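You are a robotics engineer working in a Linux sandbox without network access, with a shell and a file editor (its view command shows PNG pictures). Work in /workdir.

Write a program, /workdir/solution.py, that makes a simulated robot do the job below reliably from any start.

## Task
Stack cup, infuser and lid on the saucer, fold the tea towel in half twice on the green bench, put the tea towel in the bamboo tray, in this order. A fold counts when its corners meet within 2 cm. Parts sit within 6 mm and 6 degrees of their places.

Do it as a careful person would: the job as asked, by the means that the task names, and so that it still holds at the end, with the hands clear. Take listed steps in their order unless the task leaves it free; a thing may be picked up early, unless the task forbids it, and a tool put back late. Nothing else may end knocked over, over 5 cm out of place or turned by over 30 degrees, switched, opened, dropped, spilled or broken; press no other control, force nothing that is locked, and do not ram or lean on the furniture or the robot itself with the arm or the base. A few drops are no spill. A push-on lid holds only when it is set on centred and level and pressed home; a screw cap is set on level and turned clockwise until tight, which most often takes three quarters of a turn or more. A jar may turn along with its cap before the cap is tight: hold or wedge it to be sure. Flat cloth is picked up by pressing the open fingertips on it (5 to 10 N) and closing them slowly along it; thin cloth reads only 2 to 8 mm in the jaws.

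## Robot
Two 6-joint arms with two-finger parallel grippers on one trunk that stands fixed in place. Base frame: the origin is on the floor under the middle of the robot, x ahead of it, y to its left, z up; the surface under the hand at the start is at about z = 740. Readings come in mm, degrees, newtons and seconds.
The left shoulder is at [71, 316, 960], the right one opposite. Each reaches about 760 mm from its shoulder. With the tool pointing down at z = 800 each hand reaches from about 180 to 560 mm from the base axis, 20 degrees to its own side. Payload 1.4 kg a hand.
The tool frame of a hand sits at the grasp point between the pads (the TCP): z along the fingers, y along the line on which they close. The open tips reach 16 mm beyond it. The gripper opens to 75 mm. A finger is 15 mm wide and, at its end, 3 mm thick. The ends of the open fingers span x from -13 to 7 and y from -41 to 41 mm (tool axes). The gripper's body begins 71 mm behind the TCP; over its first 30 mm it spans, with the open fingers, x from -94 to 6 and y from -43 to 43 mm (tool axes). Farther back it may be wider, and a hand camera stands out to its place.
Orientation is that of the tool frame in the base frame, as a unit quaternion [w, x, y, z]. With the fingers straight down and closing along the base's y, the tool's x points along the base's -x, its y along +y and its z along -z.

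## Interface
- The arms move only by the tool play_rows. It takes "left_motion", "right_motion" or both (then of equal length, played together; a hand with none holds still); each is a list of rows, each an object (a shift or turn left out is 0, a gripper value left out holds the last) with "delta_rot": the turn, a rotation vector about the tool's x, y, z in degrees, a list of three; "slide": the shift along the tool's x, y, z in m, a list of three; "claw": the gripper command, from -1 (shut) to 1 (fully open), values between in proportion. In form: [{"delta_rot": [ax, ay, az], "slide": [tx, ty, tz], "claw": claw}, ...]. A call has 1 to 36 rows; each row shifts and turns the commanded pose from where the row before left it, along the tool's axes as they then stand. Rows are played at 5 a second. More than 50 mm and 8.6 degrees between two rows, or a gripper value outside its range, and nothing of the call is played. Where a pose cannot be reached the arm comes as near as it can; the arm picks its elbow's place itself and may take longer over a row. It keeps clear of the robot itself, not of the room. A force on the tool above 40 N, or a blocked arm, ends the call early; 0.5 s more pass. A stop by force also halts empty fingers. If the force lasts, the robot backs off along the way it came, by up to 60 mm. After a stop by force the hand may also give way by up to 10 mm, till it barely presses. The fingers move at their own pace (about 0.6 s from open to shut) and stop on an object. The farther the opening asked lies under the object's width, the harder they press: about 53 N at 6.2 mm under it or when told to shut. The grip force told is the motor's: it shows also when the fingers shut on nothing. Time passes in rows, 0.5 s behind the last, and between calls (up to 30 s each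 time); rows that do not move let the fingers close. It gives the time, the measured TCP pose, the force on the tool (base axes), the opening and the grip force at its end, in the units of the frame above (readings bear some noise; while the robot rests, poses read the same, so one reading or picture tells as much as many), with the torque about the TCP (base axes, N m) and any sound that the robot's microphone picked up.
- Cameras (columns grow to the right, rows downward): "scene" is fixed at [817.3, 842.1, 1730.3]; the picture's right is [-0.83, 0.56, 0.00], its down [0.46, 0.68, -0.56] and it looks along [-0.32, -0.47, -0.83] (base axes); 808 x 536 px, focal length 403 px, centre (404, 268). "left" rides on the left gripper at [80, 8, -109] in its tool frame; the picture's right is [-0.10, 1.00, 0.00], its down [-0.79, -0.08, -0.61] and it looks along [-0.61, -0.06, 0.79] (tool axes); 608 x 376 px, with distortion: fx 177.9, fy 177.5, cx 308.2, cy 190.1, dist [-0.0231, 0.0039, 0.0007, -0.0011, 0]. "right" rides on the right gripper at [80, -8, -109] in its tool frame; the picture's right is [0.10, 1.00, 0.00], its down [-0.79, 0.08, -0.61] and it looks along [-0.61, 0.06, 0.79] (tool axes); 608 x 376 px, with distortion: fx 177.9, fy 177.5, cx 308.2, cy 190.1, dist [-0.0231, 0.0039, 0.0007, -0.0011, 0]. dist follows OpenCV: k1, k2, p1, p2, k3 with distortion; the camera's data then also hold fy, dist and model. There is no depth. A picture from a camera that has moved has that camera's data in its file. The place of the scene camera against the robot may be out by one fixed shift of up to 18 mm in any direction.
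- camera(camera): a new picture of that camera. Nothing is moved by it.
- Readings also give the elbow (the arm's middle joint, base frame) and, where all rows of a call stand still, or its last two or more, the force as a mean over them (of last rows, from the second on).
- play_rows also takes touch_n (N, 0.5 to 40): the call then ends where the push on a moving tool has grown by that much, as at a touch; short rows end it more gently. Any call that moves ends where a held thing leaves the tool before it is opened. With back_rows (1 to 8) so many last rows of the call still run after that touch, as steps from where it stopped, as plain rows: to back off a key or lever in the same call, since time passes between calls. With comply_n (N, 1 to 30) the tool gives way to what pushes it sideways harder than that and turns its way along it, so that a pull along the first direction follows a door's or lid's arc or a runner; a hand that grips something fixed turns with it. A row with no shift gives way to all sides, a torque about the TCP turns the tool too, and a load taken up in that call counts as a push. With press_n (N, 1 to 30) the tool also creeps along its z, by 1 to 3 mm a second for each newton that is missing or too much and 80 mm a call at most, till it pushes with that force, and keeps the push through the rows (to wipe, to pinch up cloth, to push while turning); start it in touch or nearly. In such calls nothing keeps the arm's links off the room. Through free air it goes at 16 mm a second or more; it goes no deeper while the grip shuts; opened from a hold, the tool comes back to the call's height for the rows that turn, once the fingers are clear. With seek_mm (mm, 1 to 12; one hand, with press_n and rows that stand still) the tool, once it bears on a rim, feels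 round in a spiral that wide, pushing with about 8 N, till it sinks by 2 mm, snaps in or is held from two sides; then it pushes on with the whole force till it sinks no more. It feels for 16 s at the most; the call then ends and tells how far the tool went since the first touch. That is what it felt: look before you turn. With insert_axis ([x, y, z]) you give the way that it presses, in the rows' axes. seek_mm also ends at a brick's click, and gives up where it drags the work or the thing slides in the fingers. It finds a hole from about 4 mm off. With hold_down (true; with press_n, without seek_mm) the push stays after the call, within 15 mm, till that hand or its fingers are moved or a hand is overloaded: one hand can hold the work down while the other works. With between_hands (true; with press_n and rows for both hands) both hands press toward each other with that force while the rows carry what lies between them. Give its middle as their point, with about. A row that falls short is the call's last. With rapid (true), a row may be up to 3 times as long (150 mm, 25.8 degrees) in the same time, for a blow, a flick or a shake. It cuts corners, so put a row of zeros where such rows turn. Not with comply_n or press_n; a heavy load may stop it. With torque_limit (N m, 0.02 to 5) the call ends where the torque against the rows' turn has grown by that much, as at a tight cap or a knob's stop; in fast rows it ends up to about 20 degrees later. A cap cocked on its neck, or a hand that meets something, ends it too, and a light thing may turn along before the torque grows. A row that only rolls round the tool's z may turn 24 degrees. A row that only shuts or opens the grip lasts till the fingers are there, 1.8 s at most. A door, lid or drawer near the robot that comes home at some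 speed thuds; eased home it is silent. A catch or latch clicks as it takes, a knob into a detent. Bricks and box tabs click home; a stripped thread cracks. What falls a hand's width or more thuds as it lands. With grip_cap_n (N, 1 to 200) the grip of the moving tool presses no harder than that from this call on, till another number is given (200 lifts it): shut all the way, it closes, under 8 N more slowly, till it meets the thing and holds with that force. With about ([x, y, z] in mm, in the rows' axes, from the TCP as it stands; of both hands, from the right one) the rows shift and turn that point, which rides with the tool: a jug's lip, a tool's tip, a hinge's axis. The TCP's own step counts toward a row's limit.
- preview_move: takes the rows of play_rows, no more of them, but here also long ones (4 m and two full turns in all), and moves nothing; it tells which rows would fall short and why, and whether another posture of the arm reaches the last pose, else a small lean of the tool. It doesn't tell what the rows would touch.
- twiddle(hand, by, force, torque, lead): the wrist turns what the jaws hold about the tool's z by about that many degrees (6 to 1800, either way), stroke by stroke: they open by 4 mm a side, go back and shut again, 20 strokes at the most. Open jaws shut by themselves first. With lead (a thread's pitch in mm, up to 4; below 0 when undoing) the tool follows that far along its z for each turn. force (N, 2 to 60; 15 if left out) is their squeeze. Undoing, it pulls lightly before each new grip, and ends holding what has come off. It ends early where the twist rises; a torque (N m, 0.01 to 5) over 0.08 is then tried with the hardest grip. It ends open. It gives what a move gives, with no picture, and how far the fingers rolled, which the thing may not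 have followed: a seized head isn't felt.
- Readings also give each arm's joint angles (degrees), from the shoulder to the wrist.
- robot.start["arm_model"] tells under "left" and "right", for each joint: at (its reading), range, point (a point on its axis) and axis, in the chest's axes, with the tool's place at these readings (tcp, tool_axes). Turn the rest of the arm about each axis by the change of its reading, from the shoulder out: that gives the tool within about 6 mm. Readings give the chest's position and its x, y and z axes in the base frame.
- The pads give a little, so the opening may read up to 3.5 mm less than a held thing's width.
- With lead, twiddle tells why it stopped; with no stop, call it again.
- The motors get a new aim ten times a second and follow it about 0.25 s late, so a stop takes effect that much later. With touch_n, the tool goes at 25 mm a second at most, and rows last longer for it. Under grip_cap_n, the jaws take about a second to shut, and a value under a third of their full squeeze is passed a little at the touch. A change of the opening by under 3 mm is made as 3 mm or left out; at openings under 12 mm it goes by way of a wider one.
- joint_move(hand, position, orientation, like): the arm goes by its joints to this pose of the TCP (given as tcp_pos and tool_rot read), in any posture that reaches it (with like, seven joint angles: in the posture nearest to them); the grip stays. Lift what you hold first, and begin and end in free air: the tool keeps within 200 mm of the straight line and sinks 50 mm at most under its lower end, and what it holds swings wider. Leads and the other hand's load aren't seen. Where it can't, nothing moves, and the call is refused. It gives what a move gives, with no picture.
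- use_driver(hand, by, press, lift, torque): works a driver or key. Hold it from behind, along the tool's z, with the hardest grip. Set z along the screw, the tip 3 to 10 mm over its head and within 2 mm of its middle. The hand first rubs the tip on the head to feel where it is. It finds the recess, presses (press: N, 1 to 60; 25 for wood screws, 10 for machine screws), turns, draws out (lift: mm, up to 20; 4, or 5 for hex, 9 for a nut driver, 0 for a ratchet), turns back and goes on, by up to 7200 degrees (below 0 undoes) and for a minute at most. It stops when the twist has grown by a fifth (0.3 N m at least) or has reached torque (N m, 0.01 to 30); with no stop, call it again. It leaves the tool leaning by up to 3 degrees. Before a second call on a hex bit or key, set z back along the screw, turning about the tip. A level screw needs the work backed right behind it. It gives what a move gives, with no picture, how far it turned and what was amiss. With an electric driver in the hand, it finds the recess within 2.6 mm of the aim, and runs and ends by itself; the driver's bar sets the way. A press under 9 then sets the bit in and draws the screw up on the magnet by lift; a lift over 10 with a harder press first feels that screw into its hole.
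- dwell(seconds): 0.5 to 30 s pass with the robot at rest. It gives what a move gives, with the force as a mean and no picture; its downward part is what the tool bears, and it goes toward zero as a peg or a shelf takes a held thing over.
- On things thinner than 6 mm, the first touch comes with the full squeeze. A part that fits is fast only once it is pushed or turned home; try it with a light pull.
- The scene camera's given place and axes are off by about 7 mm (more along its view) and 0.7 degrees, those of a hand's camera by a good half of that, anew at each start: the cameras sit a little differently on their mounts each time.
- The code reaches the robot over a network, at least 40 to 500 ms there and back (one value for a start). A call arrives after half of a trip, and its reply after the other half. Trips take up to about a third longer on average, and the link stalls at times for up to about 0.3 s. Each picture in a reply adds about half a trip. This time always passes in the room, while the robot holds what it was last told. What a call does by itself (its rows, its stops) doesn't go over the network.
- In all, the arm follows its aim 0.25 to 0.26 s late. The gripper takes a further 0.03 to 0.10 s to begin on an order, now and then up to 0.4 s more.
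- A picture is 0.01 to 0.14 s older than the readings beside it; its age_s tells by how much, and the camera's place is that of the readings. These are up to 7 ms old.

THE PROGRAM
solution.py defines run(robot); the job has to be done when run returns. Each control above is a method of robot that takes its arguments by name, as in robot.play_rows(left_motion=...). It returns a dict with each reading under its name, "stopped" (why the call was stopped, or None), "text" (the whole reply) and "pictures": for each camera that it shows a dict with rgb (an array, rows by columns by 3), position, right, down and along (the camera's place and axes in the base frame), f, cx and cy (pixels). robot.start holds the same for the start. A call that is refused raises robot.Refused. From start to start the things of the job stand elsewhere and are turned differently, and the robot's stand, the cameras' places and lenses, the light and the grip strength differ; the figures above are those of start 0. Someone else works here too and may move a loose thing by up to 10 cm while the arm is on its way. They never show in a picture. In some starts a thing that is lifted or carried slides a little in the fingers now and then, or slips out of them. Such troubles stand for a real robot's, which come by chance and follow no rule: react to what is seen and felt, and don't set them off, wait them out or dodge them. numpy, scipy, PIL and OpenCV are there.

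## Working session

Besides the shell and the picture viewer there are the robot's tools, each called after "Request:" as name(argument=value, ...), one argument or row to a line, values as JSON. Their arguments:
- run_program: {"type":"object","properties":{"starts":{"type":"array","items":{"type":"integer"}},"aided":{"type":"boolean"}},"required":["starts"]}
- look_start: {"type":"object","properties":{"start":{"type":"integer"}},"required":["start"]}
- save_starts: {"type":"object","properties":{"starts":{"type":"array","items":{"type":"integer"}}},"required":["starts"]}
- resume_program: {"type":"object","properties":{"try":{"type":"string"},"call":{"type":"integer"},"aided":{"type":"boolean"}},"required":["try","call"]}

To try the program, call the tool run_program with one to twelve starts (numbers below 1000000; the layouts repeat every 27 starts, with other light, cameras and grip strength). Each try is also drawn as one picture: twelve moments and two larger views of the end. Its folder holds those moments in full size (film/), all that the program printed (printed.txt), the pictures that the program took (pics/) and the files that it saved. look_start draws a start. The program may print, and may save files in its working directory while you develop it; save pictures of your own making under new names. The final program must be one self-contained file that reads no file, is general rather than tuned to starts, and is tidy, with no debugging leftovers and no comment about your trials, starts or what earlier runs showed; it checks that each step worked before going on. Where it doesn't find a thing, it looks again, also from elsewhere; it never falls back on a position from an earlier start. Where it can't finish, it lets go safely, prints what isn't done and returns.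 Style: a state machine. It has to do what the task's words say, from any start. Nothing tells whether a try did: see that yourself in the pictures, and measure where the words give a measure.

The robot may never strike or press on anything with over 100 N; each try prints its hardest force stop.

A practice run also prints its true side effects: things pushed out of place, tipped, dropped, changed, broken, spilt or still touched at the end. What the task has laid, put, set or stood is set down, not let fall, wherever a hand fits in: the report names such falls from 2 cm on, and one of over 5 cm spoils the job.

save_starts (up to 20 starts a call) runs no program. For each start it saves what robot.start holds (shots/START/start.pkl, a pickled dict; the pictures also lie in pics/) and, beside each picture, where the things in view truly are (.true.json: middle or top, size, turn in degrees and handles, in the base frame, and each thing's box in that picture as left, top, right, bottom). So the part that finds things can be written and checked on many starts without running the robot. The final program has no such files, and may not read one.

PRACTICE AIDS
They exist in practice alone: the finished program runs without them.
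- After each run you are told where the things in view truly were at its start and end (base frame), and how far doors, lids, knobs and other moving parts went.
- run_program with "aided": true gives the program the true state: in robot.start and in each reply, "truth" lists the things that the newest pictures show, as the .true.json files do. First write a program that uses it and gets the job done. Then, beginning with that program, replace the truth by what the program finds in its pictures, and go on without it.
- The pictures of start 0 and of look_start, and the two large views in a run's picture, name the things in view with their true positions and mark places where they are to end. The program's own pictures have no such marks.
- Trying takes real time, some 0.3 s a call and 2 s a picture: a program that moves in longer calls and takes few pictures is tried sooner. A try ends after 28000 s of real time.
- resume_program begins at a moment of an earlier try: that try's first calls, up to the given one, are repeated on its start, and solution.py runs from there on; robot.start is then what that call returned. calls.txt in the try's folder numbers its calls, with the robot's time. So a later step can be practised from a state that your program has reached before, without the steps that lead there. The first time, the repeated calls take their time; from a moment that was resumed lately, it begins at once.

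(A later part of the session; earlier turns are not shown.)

```bash
cd /workdir; wc -l src/*.py solution.py; cat src/f_stack.py
```

```text
   208 src/a_geometry.py
   401 src/b_pictures.py
   170 src/c_parts.py
   128 src/d_outlines.py
   222 src/e_body.py
   273 src/f_stack.py
   533 src/g_towel.py
   138 src/h_job.py
  2039 solution.py
  4112 total


# ---------------------------------------------------------------------------- stacking

Grip = namedtuple("Grip", "radius depth opening release widths")
GRIPS = {CUP: Grip(34.0, 22.0, 30.0, 17.0, (0.8, 11.0)),
         INFUSER: Grip(0.0, 9.0, 67.0, 11.0, (51.0, 66.0)),
         LID: Grip(0.0, 14.5, 45.0, 19.0, (10.0, 20.0))}
FINGERTIP = np.array([[7.0, 0, TIP], [-8.0, 0, TIP]])
HOVER = 60.0
BORNE_OUT = 0.5
SWINGS = (0, 15, -15, 30, -30, 50, -50, 70, -70, 90, -90)


def grip_pose(part, yaw, tilt, side):
    """The tool's pose on a part that stands at the origin: on its middle, or on its rim."""
    grip, R = GRIPS[part], pointing_down(yaw, tilt)
    lowest = (FINGERTIP @ R.T)[:, 2].min()
    middle = R @ [-1.5 - 0.15 * grip.depth, 0, TIP - 0.5 * grip.depth]
    return Pose(np.r_[side * grip.radius * R[:2, 1] - middle[:2],
                      part.height - grip.depth - lowest], R)


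class Stacker:
    """Finds the parts of the tea set and sets them on each other with the left hand."""

    hand = "left"

    def __init__(self, body):
        self.body = body
        self.where = {}
        self.handle = 0.0
        self.stacked = 1
        self.held = self.taken_at = None

    @property
    def part(self):
        return STACK[self.stacked]

    @property
    def base(self):
        return STACK[self.stacked - 1]

    def blocks(self, *but):
        """The parts as things to keep clear of."""
        blocks = [Block(pose.p, 0.0, part.radius, pose.p[2] + part.height)
                  for part, pose in self.where.items() if part not in but]
        if CUP in self.where and CUP not in but:
            cup = self.where[CUP].p
            blocks.append(Block(cup + 50 * towards(self.handle), 0.0, 17.0, cup[2] + 62))
        return blocks

    def find_all(self, pictures):
        """Find the stack so far and the loose parts."""
        plan = Plan(self.body.calibration.bench.p, BENCH_HALF - 15, 5.0)
        places = plan.xy.reshape(-1, 2)
        for part in (SAUCER, CUP, LID, INFUSER):
            if part in STACK[1:self.stacked]:
                pose = upright(at(self.where[SAUCER].p, part.seat))
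            else:
                pose, likeness = part.search(pictures, places)
                if likeness > 0.35:
                    pose = part.fit(pictures, pose, 8, 1, 0.1)[0]
                elif part is self.part and self.taken_at is not None:
                    pose = upright(at(self.where[SAUCER].p, part.seat))
                else:
                    raise Trouble(f"the {part.name} is not to be seen")
                places = places[norm(places - pose.p[:2]) > part.radius + 20]
            self.where[part] = pose
            part.hide(pictures, pose)
            if part is CUP and self.stacked == 1:
                self.handle = find_handle(pictures, pose)

    def measure(self, part, picture, sideways, upward, tilt=1.0):
        """Fit a standing part near where it was, past the others. Returns the pose found."""
        was, eye = self.where[part], picture.pose.p
        for other, pose in self.where.items():
            aside = norm(pose.p[:2] - was.p[:2]) > 25
            if norm(pose.p - eye) < norm(was.p - eye) if aside else other.seat > part.seat:
                other.hide([picture], pose)
        pose, share = part.fit([picture], was, sideways, upward, tilt)
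        note("measure", part.name, share, pose.p - was.p, slant(pose))
        if share < BORNE_OUT:
            raise Trouble(f"the {part.name} is not where it was")
        self.where[part] = upright(pose.p)
        return pose

    def strain(self, tool, rise, opening):
        """How awkward it is to take a pose and to rise from it; infinite where it can't be done."""
        poses = [tool, tool.shifted(rise * UP)]
        if not all(in_reach(self.hand, pose, 3.0) for pose in poses):
            return np.inf
        others = self.blocks(self.part, *STACK[:self.stacked])
        room = min(room_for(self.hand, tool, opening, others) + 4, room_for(
            self.hand, tool, opening, self.blocks(self.part) + [BENCH_BLOCK], fingers=False))
        if room < 5:
            return np.inf
        beyond = max(inverse(self.hand, pose)[1] for pose in poses)
        q = inverse(self.hand, tool)[0]
        return 2 * max(0, 30 - room) + max(0, beyond + 35) + 0.1 * (abs(q[4] - 90) + abs(q[5]))

    def ways_to_seat(self, held):
        """Poses of the part in its seat, turned so that the hand gets there; the best first."""
        seat = self.where[self.base].p + (self.part.seat - self.base.seat) * UP
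        yaw = bearing(self.hand, seat) - heading(held.inverse().R[:, 1]) + 90
        poses = [Pose(seat, rot_z(yaw + more)) for more in SWINGS]
        ways = [(self.strain(pose @ held.inverse(), self.part.entry + 30, GRIPS[self.part].opening),
                 pose) for pose in poses]
        return sorted(ways, key=lambda way: way[0])

    def choose_grip(self):
        """The tool's pose on the part with which both taking it and seating it come easiest."""
        part, foot = self.part, self.where[self.part]
        choices = []
        for tilt in range(0, 67, 3):
            for side in (1, -1) if part is CUP else (0,):
                seating = self.ways_to_seat(grip_pose(part, 0, tilt, side).inverse())[0][0]
                for more in SWINGS if np.isfinite(seating) else ():
                    yaw = bearing(self.hand, foot.p) + more
                    if part is not CUP or abs(wrap(yaw + 90 * side - self.handle)) > 65:
                        grip = grip_pose(part, yaw, tilt, side)
                        taking = self.strain(foot @ grip, HOVER, GRIPS[part].opening)
                        choices.append((taking + seating + 0.6 * tilt, grip))
        choices.sort(key=lambda choice: choice[0])
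        for strain, grip in choices[:12]:
            tool = foot @ grip
            path = swing(self.hand, self.body.pose(self.hand), tool.shifted(HOVER * UP), 20, 8)
            if np.isfinite(strain) and self.body.can({self.hand: path + [tool]}):
                note("grip", part.name, strain)
                return grip
        raise Trouble(f"the {part.name} is out of reach")

    def take(self):
        """Grip the next part and lift it a little."""
        body, hand, part = self.body, self.hand, self.part
        grip, tool = GRIPS[part], self.choose_grip()

        def over(height):
            return (self.where[part] @ tool).shifted(height * UP)

        body.travel({hand: over(HOVER)}, self.blocks(), grip.opening)
        self.measure(part, body.look(hand), 18, 5)
        body.lead({hand: [over(grip.depth + 10)]}, speed=80)
        self.measure(part, body.look(hand), 6, 3)
        body.settle({hand: over(grip.depth + 5)})
        body.lead({hand: [over(2)]}, speed=40)
        self.measure(part, body.look(hand), 4, 3)
        body.settle({hand: over(0)}, 1.0, 3)
        note("at grip", body.pose(hand).p - over(0).p)
        body.grip([hand], 0, 6.0)
        self.taken_at = self.where[part]
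        self.held = body.pose(hand).inverse() @ self.taken_at
        note("closed", body.opening(hand), body.pose(hand).p - over(0).p)
        self.check_grip()
        stacked = norm(self.taken_at.p[:2] - self.where[self.base].p[:2]) < 25
        body.lead({hand: [body.pose(hand).shifted((25 + stacked * part.entry) * UP)]}, speed=60)
        self.see_held()

    @property
    def holds(self):
        low, high = GRIPS[self.part].widths
        return low < self.body.opening(self.hand) < high

    def check_grip(self):
        if not self.holds:
            raise Trouble(f"the {self.part.name} is not in the grip")

    def see_held(self):
        """Measure how the part sits in the hand, in which it may have slid or swung."""
        self.check_grip()
        picture = self.body.look(self.hand)
        tool, pad = self.body.pose(self.hand), upright([0, 0, TIP - 6])
        fits = []
        for angle in (0, 4, -4, 8, -8, 14, -14):
            swung = tool @ Pose(pad.p, rot_y(angle)) @ pad.inverse() @ self.held
            pose, share = self.part.fit([picture], swung, 5, 8, 4)
            fits.append((share - 0.004 * abs(angle), pose))
        share, pose = max(fits, key=lambda fit: fit[0])
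        note("held", self.part.name, share, (tool @ self.held).twist_to(pose), slant(pose))
        if share < 0.8 * BORNE_OUT:
            raise Trouble(f"the {self.part.name} has shifted in the grip")
        self.held, self.where[self.part] = tool.inverse() @ pose, pose
        return picture

    def carrying(self, goal, height):
        """The part's poses on its way to a goal: level at this height, then up beside the goal."""
        start = self.body.pose(self.hand) @ self.held
        way = goal.p[:2] - start.p[:2]
        share = np.clip(1 - (self.part.radius + SAUCER.radius) / (norm(way) + 1e-6), 0, 1)
        beside, top = start.p[:2] + share * way, max(height, goal.p[2] - BENCH_Z)
        low = [at(start.p, height), at(beside, height)] if share else []
        corners = np.array([start.p, *low, at(beside, top), at(goal.p, top), goal.p])
        along = np.r_[0, np.cumsum(norm(np.diff(corners, axis=0)) + 1e-3)]
        marks = np.unique(np.r_[along, np.linspace(0, along[-1], 14)])[1:]
        spin = start.twist_to(goal)[3:]
        return [Pose(np.array([np.interp(mark, along, column) for column in corners.T]),
                     turn(spin * mark / along[-1]) @ start.R) for mark in marks]

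    def carry(self, goals):
        """Bring the part to the first of these poses it can reach, no higher than it has to."""
        hand, part, others = self.hand, self.part, self.blocks(self.part)
        skirt = rings((65 if part is CUP else part.radius, 0), (0, 0), step=6)
        for goal in goals:
            for height in (25, 45, 75, 95, 115):
                feet = self.carrying(goal, height)
                path = [foot @ self.held.inverse() for foot in feet]
                load = np.vstack([np.c_[foot.apply(skirt), np.zeros(len(skirt))] for foot in feet])
                if (all(block.gaps(load).min() > 7 for block in others)
                        and all(in_reach(hand, pose, 0.0) for pose in path)
                        and min(room_for(hand, pose, self.body.opening(hand), others)
                                for pose in path) > 5 and self.body.can({hand: path})):
                    note("carry", height)
                    self.body.lead({hand: path}, speed=130, spin=30)
                    return goal
        raise Trouble(f"no free way for the {part.name}")

    def seat(self):
        """Carry the held part to the stack, line it up, lower it and let go."""
        body, hand, part, base = self.body, self.hand, self.part, self.base
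        ways = [pose.shifted((part.entry + 22) * UP)
                for strain, pose in self.ways_to_seat(self.held)[:5] if np.isfinite(strain)]
        turned = self.carry(ways).R

        def over(height):
            foot = self.where[base].p + (part.seat - base.seat + height) * UP
            return Pose(foot, turned) @ self.held.inverse()

        self.measure(base, self.see_held(), 12, 4)
        for _ in range(4):
            body.lead({hand: [over(part.entry + 5)]}, speed=50)
            body.settle({hand: over(part.entry + 5)}, 1.0, 2)
            self.measure(base, self.see_held(), 4, 2)
            off = over(part.entry + 5).p - body.pose(hand).p
            note("off", off)
            if norm(off[:2]) < 1.2:
                break
        for height in (*np.linspace(part.entry, 1, 2 + int(part.entry / 20)), -2.5):
            body.move({hand: [over(height)]}, speed=30)
            note("down", body.pose(hand).p - over(0).p, body.state[hand + "_wrist_force"])
        self.see_held()
        note("before release", self.where[part].p - self.where[base].p)
        self.let_go()
        self.stacked += 1

    def let_go(self):
        """Open the fingers and draw them up and clear."""
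        body, hand, part = self.body, self.hand, self.part
        foot = body.pose(hand) @ self.held
        self.where[part], self.held = upright(foot.p), None
        if part is CUP:
            self.handle += heading(foot.R[:, 0])
        body.grip([hand], body.opening(hand) + GRIPS[part].release, 5.0)
        body.step({hand: 50 * UP}, 60)

    def put_back(self):
        """Set the held part down where it was taken, or else where it is, and let go."""
        body, hand = self.body, self.hand
        if self.holds and (body.pose(hand) @ self.held).p[2] > self.taken_at.p[2] + 10:
            try:
                self.carry([self.taken_at.shifted(22 * UP)])
            except Trouble as trouble:
                print(trouble)
            drop = (body.pose(hand) @ self.held).p[2] - BENCH_Z + 3
            body.move({hand: [body.pose(hand).shifted(-drop * UP)]}, speed=25, touch_n=8)
        self.let_go()

    def sits_well(self):
        """Whether the topmost part sits level, centred and fully down."""
        part, picture = self.base, self.body.look(self.hand)
        pose = self.measure(part, picture, 8, 6, 6)
        off = pose.p - self.measure(SAUCER, picture, 8, 4).p - part.seat * UP
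        note("SEATED", part.name, off, slant(pose))
        return norm(off[:2]) < 4.5 and off[2] < 3.5 and slant(pose) < 4.5
```

```bash
cd /workdir; cat src/h_job.py
```

```text
# ---------------------------------------------------------------------------- the job

STEPS = STACKING, FOLDING, PUTTING = (
    "stack the tea set", "fold the towel twice", "put the towel in the tray")
TRIES = 4
LOOKOUTS = ((300, 980, 0, 0), (400, 950, 15, 28), (350, 1000, -20, 15), (330, 930, 35, 20))


class Job:
    """The state machine: each state does one step, checks it and returns the next state."""

    def __init__(self, robot):
        self.body = Body(robot)
        self.stacker = Stacker(self.body)
        self.folder = Folder(self.body, self.stacker)
        self.counts = Counter()
        self.done = set()

    def once_more(self, what, limit=TRIES):
        """Count a repetition of something, and tell whether it is still within its limit."""
        key = what, self.stacker.stacked, self.folder.folds
        self.counts[key] += 1
        return self.counts[key] < limit

    def run(self, state):
        while state:
            note("state", state.__name__)
            try:
                state = state()
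            except (Trouble, self.body.robot.Refused) as trouble:
                print(f"{state.__name__}: {trouble}")
                state = self.recover()
        for step in STEPS:
            print("done:" if step in self.done else "not done:", step)

    def recover(self):
        """Let go of what is held. Returns the state that looks anew, or None to give up."""
        try:
            if self.stacker.held is not None:
                self.stacker.put_back()
            if self.folder.grasps is not None:
                self.folder.put_down()
            low = [hand for hand in HANDS if self.body.pose(hand).p[2] < BENCH_Z + 150]
            self.body.withdraw(low)
        except (Trouble, self.body.robot.Refused) as trouble:
            print("could not let go:", trouble)
            return None
        if not self.once_more("trouble"):
            return None
        return self.find_parts if self.stacker.stacked < len(STACK) else self.find_towel

    def look_out(self, x, z, yaw, tilt):
        poses = {hand: Pose(np.array([x, 300 * side, z]), pointing_down(yaw * side, tilt))
                 for hand, side in SIDE.items()}
        self.body.travel(poses, self.folder.blocks(), FULL_OPENING)
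        return [self.body.look(hand) for hand in HANDS]

    def find_parts(self):
        first = self.counts["trouble", self.stacker.stacked, 0]
        pictures = [self.body.look("scene")]
        for k in (first, first + 1):
            pictures += self.look_out(*LOOKOUTS[k % len(LOOKOUTS)])[:1]
        self.stacker.find_all(pictures)
        return self.take_part

    def take_part(self):
        self.stacker.take()
        return self.seat_part

    def seat_part(self):
        self.stacker.seat()
        return self.check_part

    def check_part(self):
        if not self.stacker.sits_well():
            if not self.once_more("seat", 2):
                raise Trouble(f"the {self.stacker.base.name} does not sit well")
            self.stacker.stacked -= 1
        if self.stacker.stacked < len(STACK):
            return self.take_part
        self.done.add(STACKING)
        return self.find_towel

    def find_towel(self):
        folder = self.folder
        folder.survey(30.0 * self.counts["trouble", len(STACK), folder.folds])
        note("!FOUND", folder.folds, folder.towel)
        at_tray = folder.folds == 2 and folder.room_in_tray() > -140
        return self.check_tray if at_tray else self.check_towel

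    def check_towel(self):
        folder = self.folder
        if not folder.lies_neatly():
            raise Trouble("the towel does not lie neatly")
        if folder.folds == 0:
            misplaced = folder.shift_needed().any() and self.once_more("slide")
            return self.slide_towel if misplaced else self.first_fold
        if folder.folds == 1:
            return self.second_fold
        self.done.add(FOLDING)
        askew = not folder.lined_up() and self.once_more("turn", 3)
        return self.turn_towel if askew else self.move_towel

    def slide_towel(self):
        self.folder.slide(self.folder.shift_needed())
        return self.find_towel

    def first_fold(self):
        self.folder.pinch_first()
        self.folder.lay_first()
        return self.find_towel

    def second_fold(self):
        self.folder.pinch_second()
        self.folder.lay_second()
        return self.find_towel

    def turn_towel(self):
        self.folder.line_up()
        return self.find_towel

    def move_towel(self):
        self.folder.bite()
        self.folder.put_in_tray()
        return self.find_towel

    def check_tray(self):
        if self.folder.room_in_tray() < -5:
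            raise Trouble("the towel lies across the tray's side")
        self.done.add(PUTTING)
        return None


def run(robot):
    job = Job(robot)
    job.run(job.find_parts)
```

```bash
cd /workdir; cat src/c_parts.py src/e_body.py
```

```text
# ---------------------------------------------------------------------------- the tea set

def rings(*circles, step=1):
    return np.vstack([radius * CIRCLE[::step] + height * UP for radius, height in circles])


def upright(point):
    return Pose(np.array(point, float), np.eye(3))


def slant(pose):
    return np.degrees(np.arccos(np.clip(pose.R[2, 2], -1, 1)))


class Part:
    """A round part. Its pose has the origin in the middle of its foot and z along its axis.

    seat: the height of its foot in the finished stack. entry: how far it goes into the part
    under it. profile: (radius, height) of its outside, from the foot up. patches: (colour, points)
    that it shows from above, with x leading away from the camera. mouth: the colour and radius
    of its opening."""

    def __init__(self, name, seat, entry, colour, profile, patches, mouth=None):
        self.name, self.seat, self.entry = name, seat, entry
        self.colour, self.mouth = colour, mouth
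        self.radius, self.height = np.max(profile, axis=0)
        self.profile = np.array([(0, 0), *profile, (0, self.height)], float)
        self.hull = rings(*profile, step=3)
        around = (self.radius + 9) * CIRCLE[::4]
        around[:, 2] = (around[:, 0] > 0) * max(z for r, z in profile if r > 0.7 * self.radius)
        self.patches = [(colour, 1, points) for colour, points in patches]
        self.patches.append((patches[0][0], 0, around))

    def likeness(self, pictures, places, level):
        """For each place, from 0 to 1, how much the pictures show this part standing there."""
        score = np.ones(len(places))
        for colour, wanted, points in self.patches:
            hits, seen = np.full(len(places), 0.02), np.full(len(places), 0.1)
            for picture in pictures:
                away = unit(places - picture.pose.p[:2])
                axes = np.stack([away, away[:, ::-1] * [-1, 1]], 1)
                xy = places[:, None] + np.einsum("sk,pkd->psd", points[:, :2], axes)
                z = np.broadcast_to(level + points[:, 2:], xy.shape[:2] + (1,))
                pixels = picture.project(np.concatenate([xy, z], -1))
                clear = sample(picture.clear, pixels)
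                match = 1 - abs(wanted - sample(getattr(picture, colour), pixels))
                hits += (clear * match).mean(1)
                seen += clear.mean(1)
            score *= hits / seen
        return score

    def search(self, pictures, places, level=BENCH_Z):
        """The likeliest of some places for the part to stand at, and its likeness there."""
        middles = np.c_[places, np.full(len(places), level + 0.7 * self.height)]
        bare = [sample(picture.green * picture.clear, picture.project(middles))
                for picture in pictures]
        places = places[np.mean(bare, axis=0) <= max(0.6, np.min(bare))]
        score = self.likeness(pictures, places, level)
        return upright([*places[np.argmax(score)], level]), score.max()

    def silhouette(self, eye):
        """The points at which an eye sees the part end, and the outline's ways there."""
        corners, sides = self.profile, np.diff(self.profile, axis=0)
        out, rise = (sides[:, ::-1] * [1, -1]).T
        level = rise * eye[2] - out * corners[:-1, 0] - rise * corners[:-1, 1]
        facing = (out[:, None] * (CIRCLE @ eye) + level[:, None] > 0).astype(int)
        points, along = [], []
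        for (radius, height), sense in zip(corners[1:], np.diff(facing, axis=0)):
            some = np.flatnonzero(sense)[::max(1, round(24 / radius))]
            points.append(radius * CIRCLE[some] + height * UP)
            along.append(sense[some, None] * np.cross(UP, CIRCLE[some]))
        for corner, side, cosine in zip(corners, sides, -level / (out * norm(eye[:2]) + 1e-9)):
            for sense in (1, -1) if abs(cosine) < 1 else ():
                axes = np.array([towards(heading(eye) + sense * np.degrees(np.arccos(cosine))), UP])
                steps = np.arange(1.5, norm(side) - 1, 2.5)[:, None]
                points.append((corner + steps * unit(side)) @ axes)
                along.append(np.tile(sense * unit(side) @ axes, (len(steps), 1)))
        points, along = np.vstack(points), np.vstack(along)
        rays = points + np.arange(1.5, 2 * self.radius, 1.5)[:, None, None] * unit(eye - points)
        solid = np.interp(rays[..., 2], corners[:, 1], corners[:, 0], left=0, right=0)
        shown = (norm(rays[..., :2]) > solid - 0.3).all(0)
        return points[shown], along[shown]

    def lines(self, pictures, pose):
        """The lines that the part would show: for each its picture, its points, points a little
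        farther along, and the map of the colour that lies inside it."""
        seated = abs(pose.p[2] - BENCH_Z - self.seat) < min(8, self.seat / 2)
        for picture in pictures:
            eye = pose.inverse().apply(picture.pose.p)
            lines = [(self.colour, *self.silhouette(eye))]
            if self.mouth and eye[2] > self.height + 10:
                lines.append((self.mouth[0], rings((self.mouth[1], self.height)),
                              np.cross(UP, CIRCLE)))
            for colour, points, along in lines:
                shown = picture.sees(pose.apply(points)) > 0.5
                shown &= points[:, 2] >= seated * self.entry
                if shown.any():
                    yield picture, points[shown], (points + along)[shown], getattr(picture, colour)

    def align(self, pictures, pose, sideways, upward):
        """Shift a pose, by up to so much, to where the part's lines meet the strongest edges."""
        limits = np.array([sideways, sideways, upward])
        shifts = lattice(limits, 1.5)
        score = np.ones(len(shifts))
        for picture, points, onward, inside in self.lines(pictures, pose):
            normal = picture.across(pose.apply(points), pose.apply(onward))[1]
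            pixels = picture.project(pose.apply(points) + shifts[:, None])
            score += picture.edginess(pixels, normal, inside).sum(1)
        return pose.shifted(shifts[np.argmax(score * (1 - 0.04 * norm(shifts / limits) ** 2))])

    def fit(self, pictures, pose, sideways, upward, tilt):
        """Refine a pose, which may be off by about so much, on the part's edges.

        Returns the pose and the share of the lines in view that bears it out."""
        prior = np.diag((np.array([sideways, sideways, upward, tilt, tilt, 0.01]) / 2) ** -2)
        middle = upright(0.7 * self.height * UP)

        def moved(twist):
            return (pose @ middle).nudged(twist) @ middle.inverse()

        def residuals(twist):
            return np.concatenate([
                ((picture.project(moved(twist).apply(points)) - pixels) * normal).sum(1)
                for picture, points, pixels, normal in found])

        twist = pose.twist_to(self.align(pictures, pose, sideways, upward))
        for reach, scale in ((3, 1.5), (2, 1.0), (2, 0.6)):
            found, seen, guess = [], 0, moved(twist)
            for picture, points, onward, inside in self.lines(pictures, guess):
                rows, *edges = picture.edges(guess.apply(points), guess.apply(onward), reach,
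                                             inside, strict=False)
                found.append((picture, points[rows], *edges))
                seen += len(points)
            if sum(len(edges[1]) for edges in found) < 12:
                return pose, 0.0
            twist = robust_fit(residuals, twist, 0, prior, scale)[0]
        return moved(twist), (abs(residuals(twist)) < 1).sum() / seen

    def hide(self, pictures, pose):
        for picture in pictures:
            if (picture.pose.inverse().apply(pose.apply(self.hull))[:, 2] > 10).all():
                picture.hide(pose.apply(self.hull), 1)


SAUCER = Part("saucer", 0.0, 0.0, "teal", [(34, 0), (60, 13), (62.2, 16), (62, 17)],
              [("teal", rings((55, 14), (44, 10), step=4))])
CUP = Part("cup", 5.0, 12.0, "teal", [(31, 0), (34, 7), (36, 35), (36, 72)],
           [("warm", rings((22, 72), (8, 72), step=8)),
            ("teal", np.vstack([34 * CIRCLE[24:49:4] + z * UP for z in (35, 50, 65)]))],
           ("warm", 32.5))
INFUSER = Part("infuser", 33.0, 44.0, "foreign",
               [(24.4, 0), (26.5, 3), (29.3, 44), (36, 44), (36, 47), (29.3, 47), (29.2, 58)],
               [("grey", rings((31, 46), step=4)), ("grey", rings((16, 58), step=8))],
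               ("dark", 26.3))
LID = Part("lid", 84.5, 6.5, "teal",
           [(25, 0), (25, 6.5), (31, 6.5), (31, 9.5), (20, 13), (8.5, 15), (8.5, 29), (5.5, 31)],
           [("teal", rings((25, 8), (13, 12), step=6))])
STACK = (SAUCER, CUP, INFUSER, LID)
HANDLE = np.array([[45, 0, 57], [54, 0, 56], [60, 0, 47], [61, 0, 36], [55, 0, 24], [45, 0, 18]])


def find_handle(pictures, cup):
    """The heading of the cup's handle. The cup's body has to be hidden in the pictures."""
    angles = np.arange(0, 360, 5)
    points = np.array([cup.apply(HANDLE @ rot_z(angle).T) for angle in angles])
    score = sum(picture.sees(points) * (sample(picture.teal, picture.project(points)) - 0.4)
                for picture in pictures).sum(1)
    return angles[np.argmax(gaussian_filter1d(score, 1.0, mode="wrap"))]


# ---------------------------------------------------------------------------- moving and looking

ROW_TIME = 0.2
ROWS_PER_CALL = 36
JOINT_SPEED = 55.0


class Trouble(Exception):
    """A step did not go as planned."""


class Block(namedtuple("Block", "middle half rounding top")):
    """Something to keep clear of: a box with rounded sides that reaches up to a height."""

    def gaps(self, some):
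        aside = norm(np.maximum(abs(some[:, :2] - self.middle[:2]) - self.half, 0)) - self.rounding
        above = some[:, 2] - self.top
        outside = np.hypot(np.maximum(aside, 0), np.maximum(above, 0))
        return outside + np.minimum(np.maximum(aside, above), 0) - some[:, 3]


BENCH_BLOCK = Block(np.zeros(2), 5000.0, 0.0, BENCH_Z)
TRUNK_BLOCKS = [Block(BEAM.mean(0), np.ptp(BEAM, axis=0)[:2] / 2, 0.0, BEAM[:, 2].max()),
                *(Block(SHOULDER[hand], 0.0, 52.0, 1000.0) for hand in HANDS)]


def room_for(hand, pose, opening, blocks, fingers=True):
    """How far the hand and its wrist keep from the trunk and from these blocks."""
    some = balls(hand, pose, opening)[0 if fingers else 2 * len(FINGER_BALLS):TOOL_BALLS + 3]
    return min(block.gaps(some).min() for block in blocks + TRUNK_BLOCKS)


def swing(hand, start, goal, arch, count):
    """Poses on the way from start to goal by the joints, with the arm raised midway by arch."""
    q0, q1 = inverse(hand, start)[0], inverse(hand, goal)[0]
    path = []
    for t in np.linspace(0, 1, count + 1)[1:-1]:
        lift = arch * np.sin(np.pi * t) ** 0.7 * np.array([0, -1, 0, 0.5, 0, 0])
        q = np.clip(q0 + (q1 - q0) * t + lift, JOINT_LOW + 3, JOINT_HIGH - 3)
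        path.append(forward(hand, q)[0])
    return path + [goal]


def claw(opening):
    return float(np.clip(2 * opening / FULL_OPENING - 1, -1, 1))


def row(start, end, opening=None):
    """The row that leads from one pose to the next."""
    step = start.inverse() @ end
    grip = {} if opening is None else {"claw": claw(opening)}
    return {"slide": (step.p / 1000).tolist(), "delta_rot": turn_of(step.R).tolist(), **grip}


def camera_pose(data):
    u, _, v = np.linalg.svd(np.c_[data["right"], data["down"], data["along"]])
    return Pose(np.array(data["position"], float), u @ v)


class Body:
    """Both arms and all cameras, spoken to in the corrected frame."""

    def __init__(self, robot):
        self.robot, self.state = robot, robot.start
        self.chroma = {}
        pictures = robot.start["pictures"]
        scene = Picture(pictures["scene"], camera_pose(pictures["scene"]))
        scene.hide_beam()
        self.calibration = Calibration(find_bench(scene))
        for name in ("scene",) + HANDS:
            self.develop(name, pictures[name])

    def read(self, hand):
        w, x, y, z = self.state[hand + "_tool_rot"]
        return Pose(np.array(self.state[hand + "_tcp_pos"], float),
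                    Rotation.from_quat([x, y, z, w]).as_matrix())

    def pose(self, hand):
        return self.calibration.true_pose(hand, self.read(hand))

    def opening(self, hand):
        return self.state[hand + "_width"]

    def reaches(self, hand, pose, spare=17.0):
        return in_reach(hand, pose, spare - 25) and in_reach(
            hand, self.calibration.read_pose(hand, pose), spare)

    def look(self, name):
        return self.develop(name, self.robot.camera(camera=name)["pictures"][name])

    def develop(self, name, data):
        """Make a Picture of a camera's data, and learn from it where that camera is."""
        calibration, read = self.calibration, camera_pose(data)
        if name != "scene":
            read = Pose(self.read(name).p, read.R @ CAMERA_MOUNT[name].R.T)
        pose = calibration.camera(name, read)(calibration.x[calibration.PART[name]])
        picture = Picture(data, pose, self.chroma.get(name))
        self.chroma[name] = picture.bench_chroma
        if name != "scene":
            if self.opening(name) > FULL_OPENING - 2 and not calibration.knows_mount(name):
                calibration.fit_fingers(name, picture, self.opening(name))
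            picture.hide_hand(calibration.mount(name), self.opening(name))
        picture.hide_beam()
        for hand in HANDS:
            if hand != name:
                picture.hide_balls(balls(hand, self.pose(hand), self.opening(hand)))
        calibration.fit_bench(name, read, picture)
        if name != "scene" and calibration.belied_by(picture):
            note("forget", name)
            calibration.forget(name)
            calibration.fit_bench(name, read, picture)
        return picture

    def play(self, rows, **options):
        """Play rows of equal length for one hand or both. Returns why they stopped early."""
        for first in range(0, len(next(iter(rows.values()))), ROWS_PER_CALL):
            motions = {hand + "_motion": some[first:first + ROWS_PER_CALL]
                       for hand, some in rows.items()}
            self.state = self.robot.play_rows(**motions, **options)
            if self.state["stopped"]:
                return self.state["stopped"]
            if "out of reach" in self.state["text"]:
                return "out of reach"
        return None

    def rest(self, seconds):
        self.state = self.robot.dwell(seconds=seconds)

    def reads(self, paths):
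        """The paths as the arms would read them, each from where its hand stands."""
        return {hand: [self.read(hand)] + [self.calibration.read_pose(hand, pose) for pose in path]
                for hand, path in paths.items()}

    def can(self, paths):
        """Whether the robot would get through these waypoints without meeting itself."""
        motions = {hand + "_motion": [row(a, b) for a, b in zip(poses, poses[1:])]
                   for hand, poses in self.reads(paths).items()}
        return "fall short" not in self.robot.preview_move(**motions)["text"]

    def move(self, paths, speed=200.0, spin=38.0, opening=None, **options):
        """Lead the hands through their waypoints, in step with each other."""
        reads = self.reads(paths)
        twists = {hand: np.array([a.twist_to(b) for a, b in zip(poses, poses[1:])])
                  for hand, poses in reads.items()}
        seconds = 1e-3
        for hand, poses in reads.items():
            joints = np.diff([inverse(hand, pose)[0] for pose in poses], axis=0)
            seconds = np.maximum(seconds, np.max([norm(twists[hand][:, :3]) / speed,
                                                  norm(twists[hand][:, 3:]) / spin,
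                                                  abs(joints).max(1) / JOINT_SPEED], axis=0))
        clock = np.r_[0, np.cumsum(seconds)]
        ticks = np.linspace(0, clock[-1], 1 + int(np.ceil(clock[-1] / ROW_TIME)))
        progress = np.interp(ticks, clock, np.arange(len(clock)))
        legs = np.minimum(progress.astype(int), len(seconds) - 1)
        rows = {}
        for hand, poses in reads.items():
            steps = [poses[k].nudged((t - k) * twists[hand][k]) for t, k in zip(progress, legs)]
            rows[hand] = [row(a, b, opening) for a, b in zip(steps, steps[1:])]
        return self.play(rows, **options)

    def lead(self, paths, **options):
        """Move, and take it for trouble if the arms are stopped or fall far short."""
        stopped = self.move(paths, **options)
        short = max(norm(self.pose(hand).p - path[-1].p) for hand, path in paths.items())
        if self.state["stopped"] or stopped and short > 25:
            raise Trouble(f"the arm stopped ({stopped})")

    def settle(self, goals, tolerance=1.0, tries=3):
        """Work off what sag and friction have left between the hands and their goals."""
        for _ in range(tries):
            off = {hand: [goal] for hand, goal in goals.items()
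                   if norm(self.pose(hand).p - goal.p) > tolerance}
            if not off or self.move(off, speed=60.0):
                return

    def way_for(self, goals, blocks):
        """Swings to these goals, in an arch as high as it has to be; None if there is none."""
        for arch in (0, 6, 12, 20, 30, 42):
            paths = {hand: swing(hand, self.pose(hand), goal, arch, 12)
                     for hand, goal in goals.items()}
            rooms = [[room_for(hand, pose, self.opening(hand), blocks + [BENCH_BLOCK])
                      for pose in [self.pose(hand)] + path] for hand, path in paths.items()]
            clear = all(min(room) >= min(25, room[0] - 2, room[-1] - 2) for room in rooms)
            if clear and self.can(paths):
                return paths
        return None

    def travel(self, goals, blocks, opening=None):
        """Swing empty hands to their goals: together if they can, else one after the other."""
        for hands in [list(goals)] + [[hand] for hand in goals if len(goals) > 1]:
            paths = self.way_for({hand: goals[hand] for hand in hands}, blocks)
            if paths:
                self.lead(paths, opening=opening)
                rest = {hand: goal for hand, goal in goals.items() if hand not in hands}
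                return rest and self.travel(rest, blocks, opening)
        raise Trouble("no free way for the arm")

    def step(self, shifts, speed=150.0):
        """Shift the hands, drawing them in where an arm would else come to be stretched out."""
        paths = {}
        for hand, shift in shifts.items():
            pose = self.pose(hand).shifted(shift)
            beyond = inverse(hand, self.calibration.read_pose(hand, pose))[1] + 10
            paths[hand] = [pose.shifted(-max(0, beyond) * towards(bearing(hand, pose.p)))]
        return self.move(paths, speed)

    def withdraw(self, hands=HANDS):
        """Take the hands up and to their own sides."""
        for aside, up in ((0, 45), (50, 70)) if hands else ():
            self.step({hand: [0, aside * SIDE[hand], up] for hand in hands})

    def grip(self, hands, opening, pace=12.0, **options):
        """Open or shut the fingers by so many mm a row."""
        for _ in range(5):
            count = max(2, int(max(abs(self.opening(hand) - opening) for hand in hands) / pace))
            rows = {hand: [{"claw": claw(width), "delta_rot": [0, 0, 0.02 * (-1) ** k]} for k, width
                           in enumerate(np.linspace(self.opening(hand), opening, count + 1)[1:])]
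                    + [{}] * 2 for hand in hands}
            if not self.play(rows, **options):
                return
```

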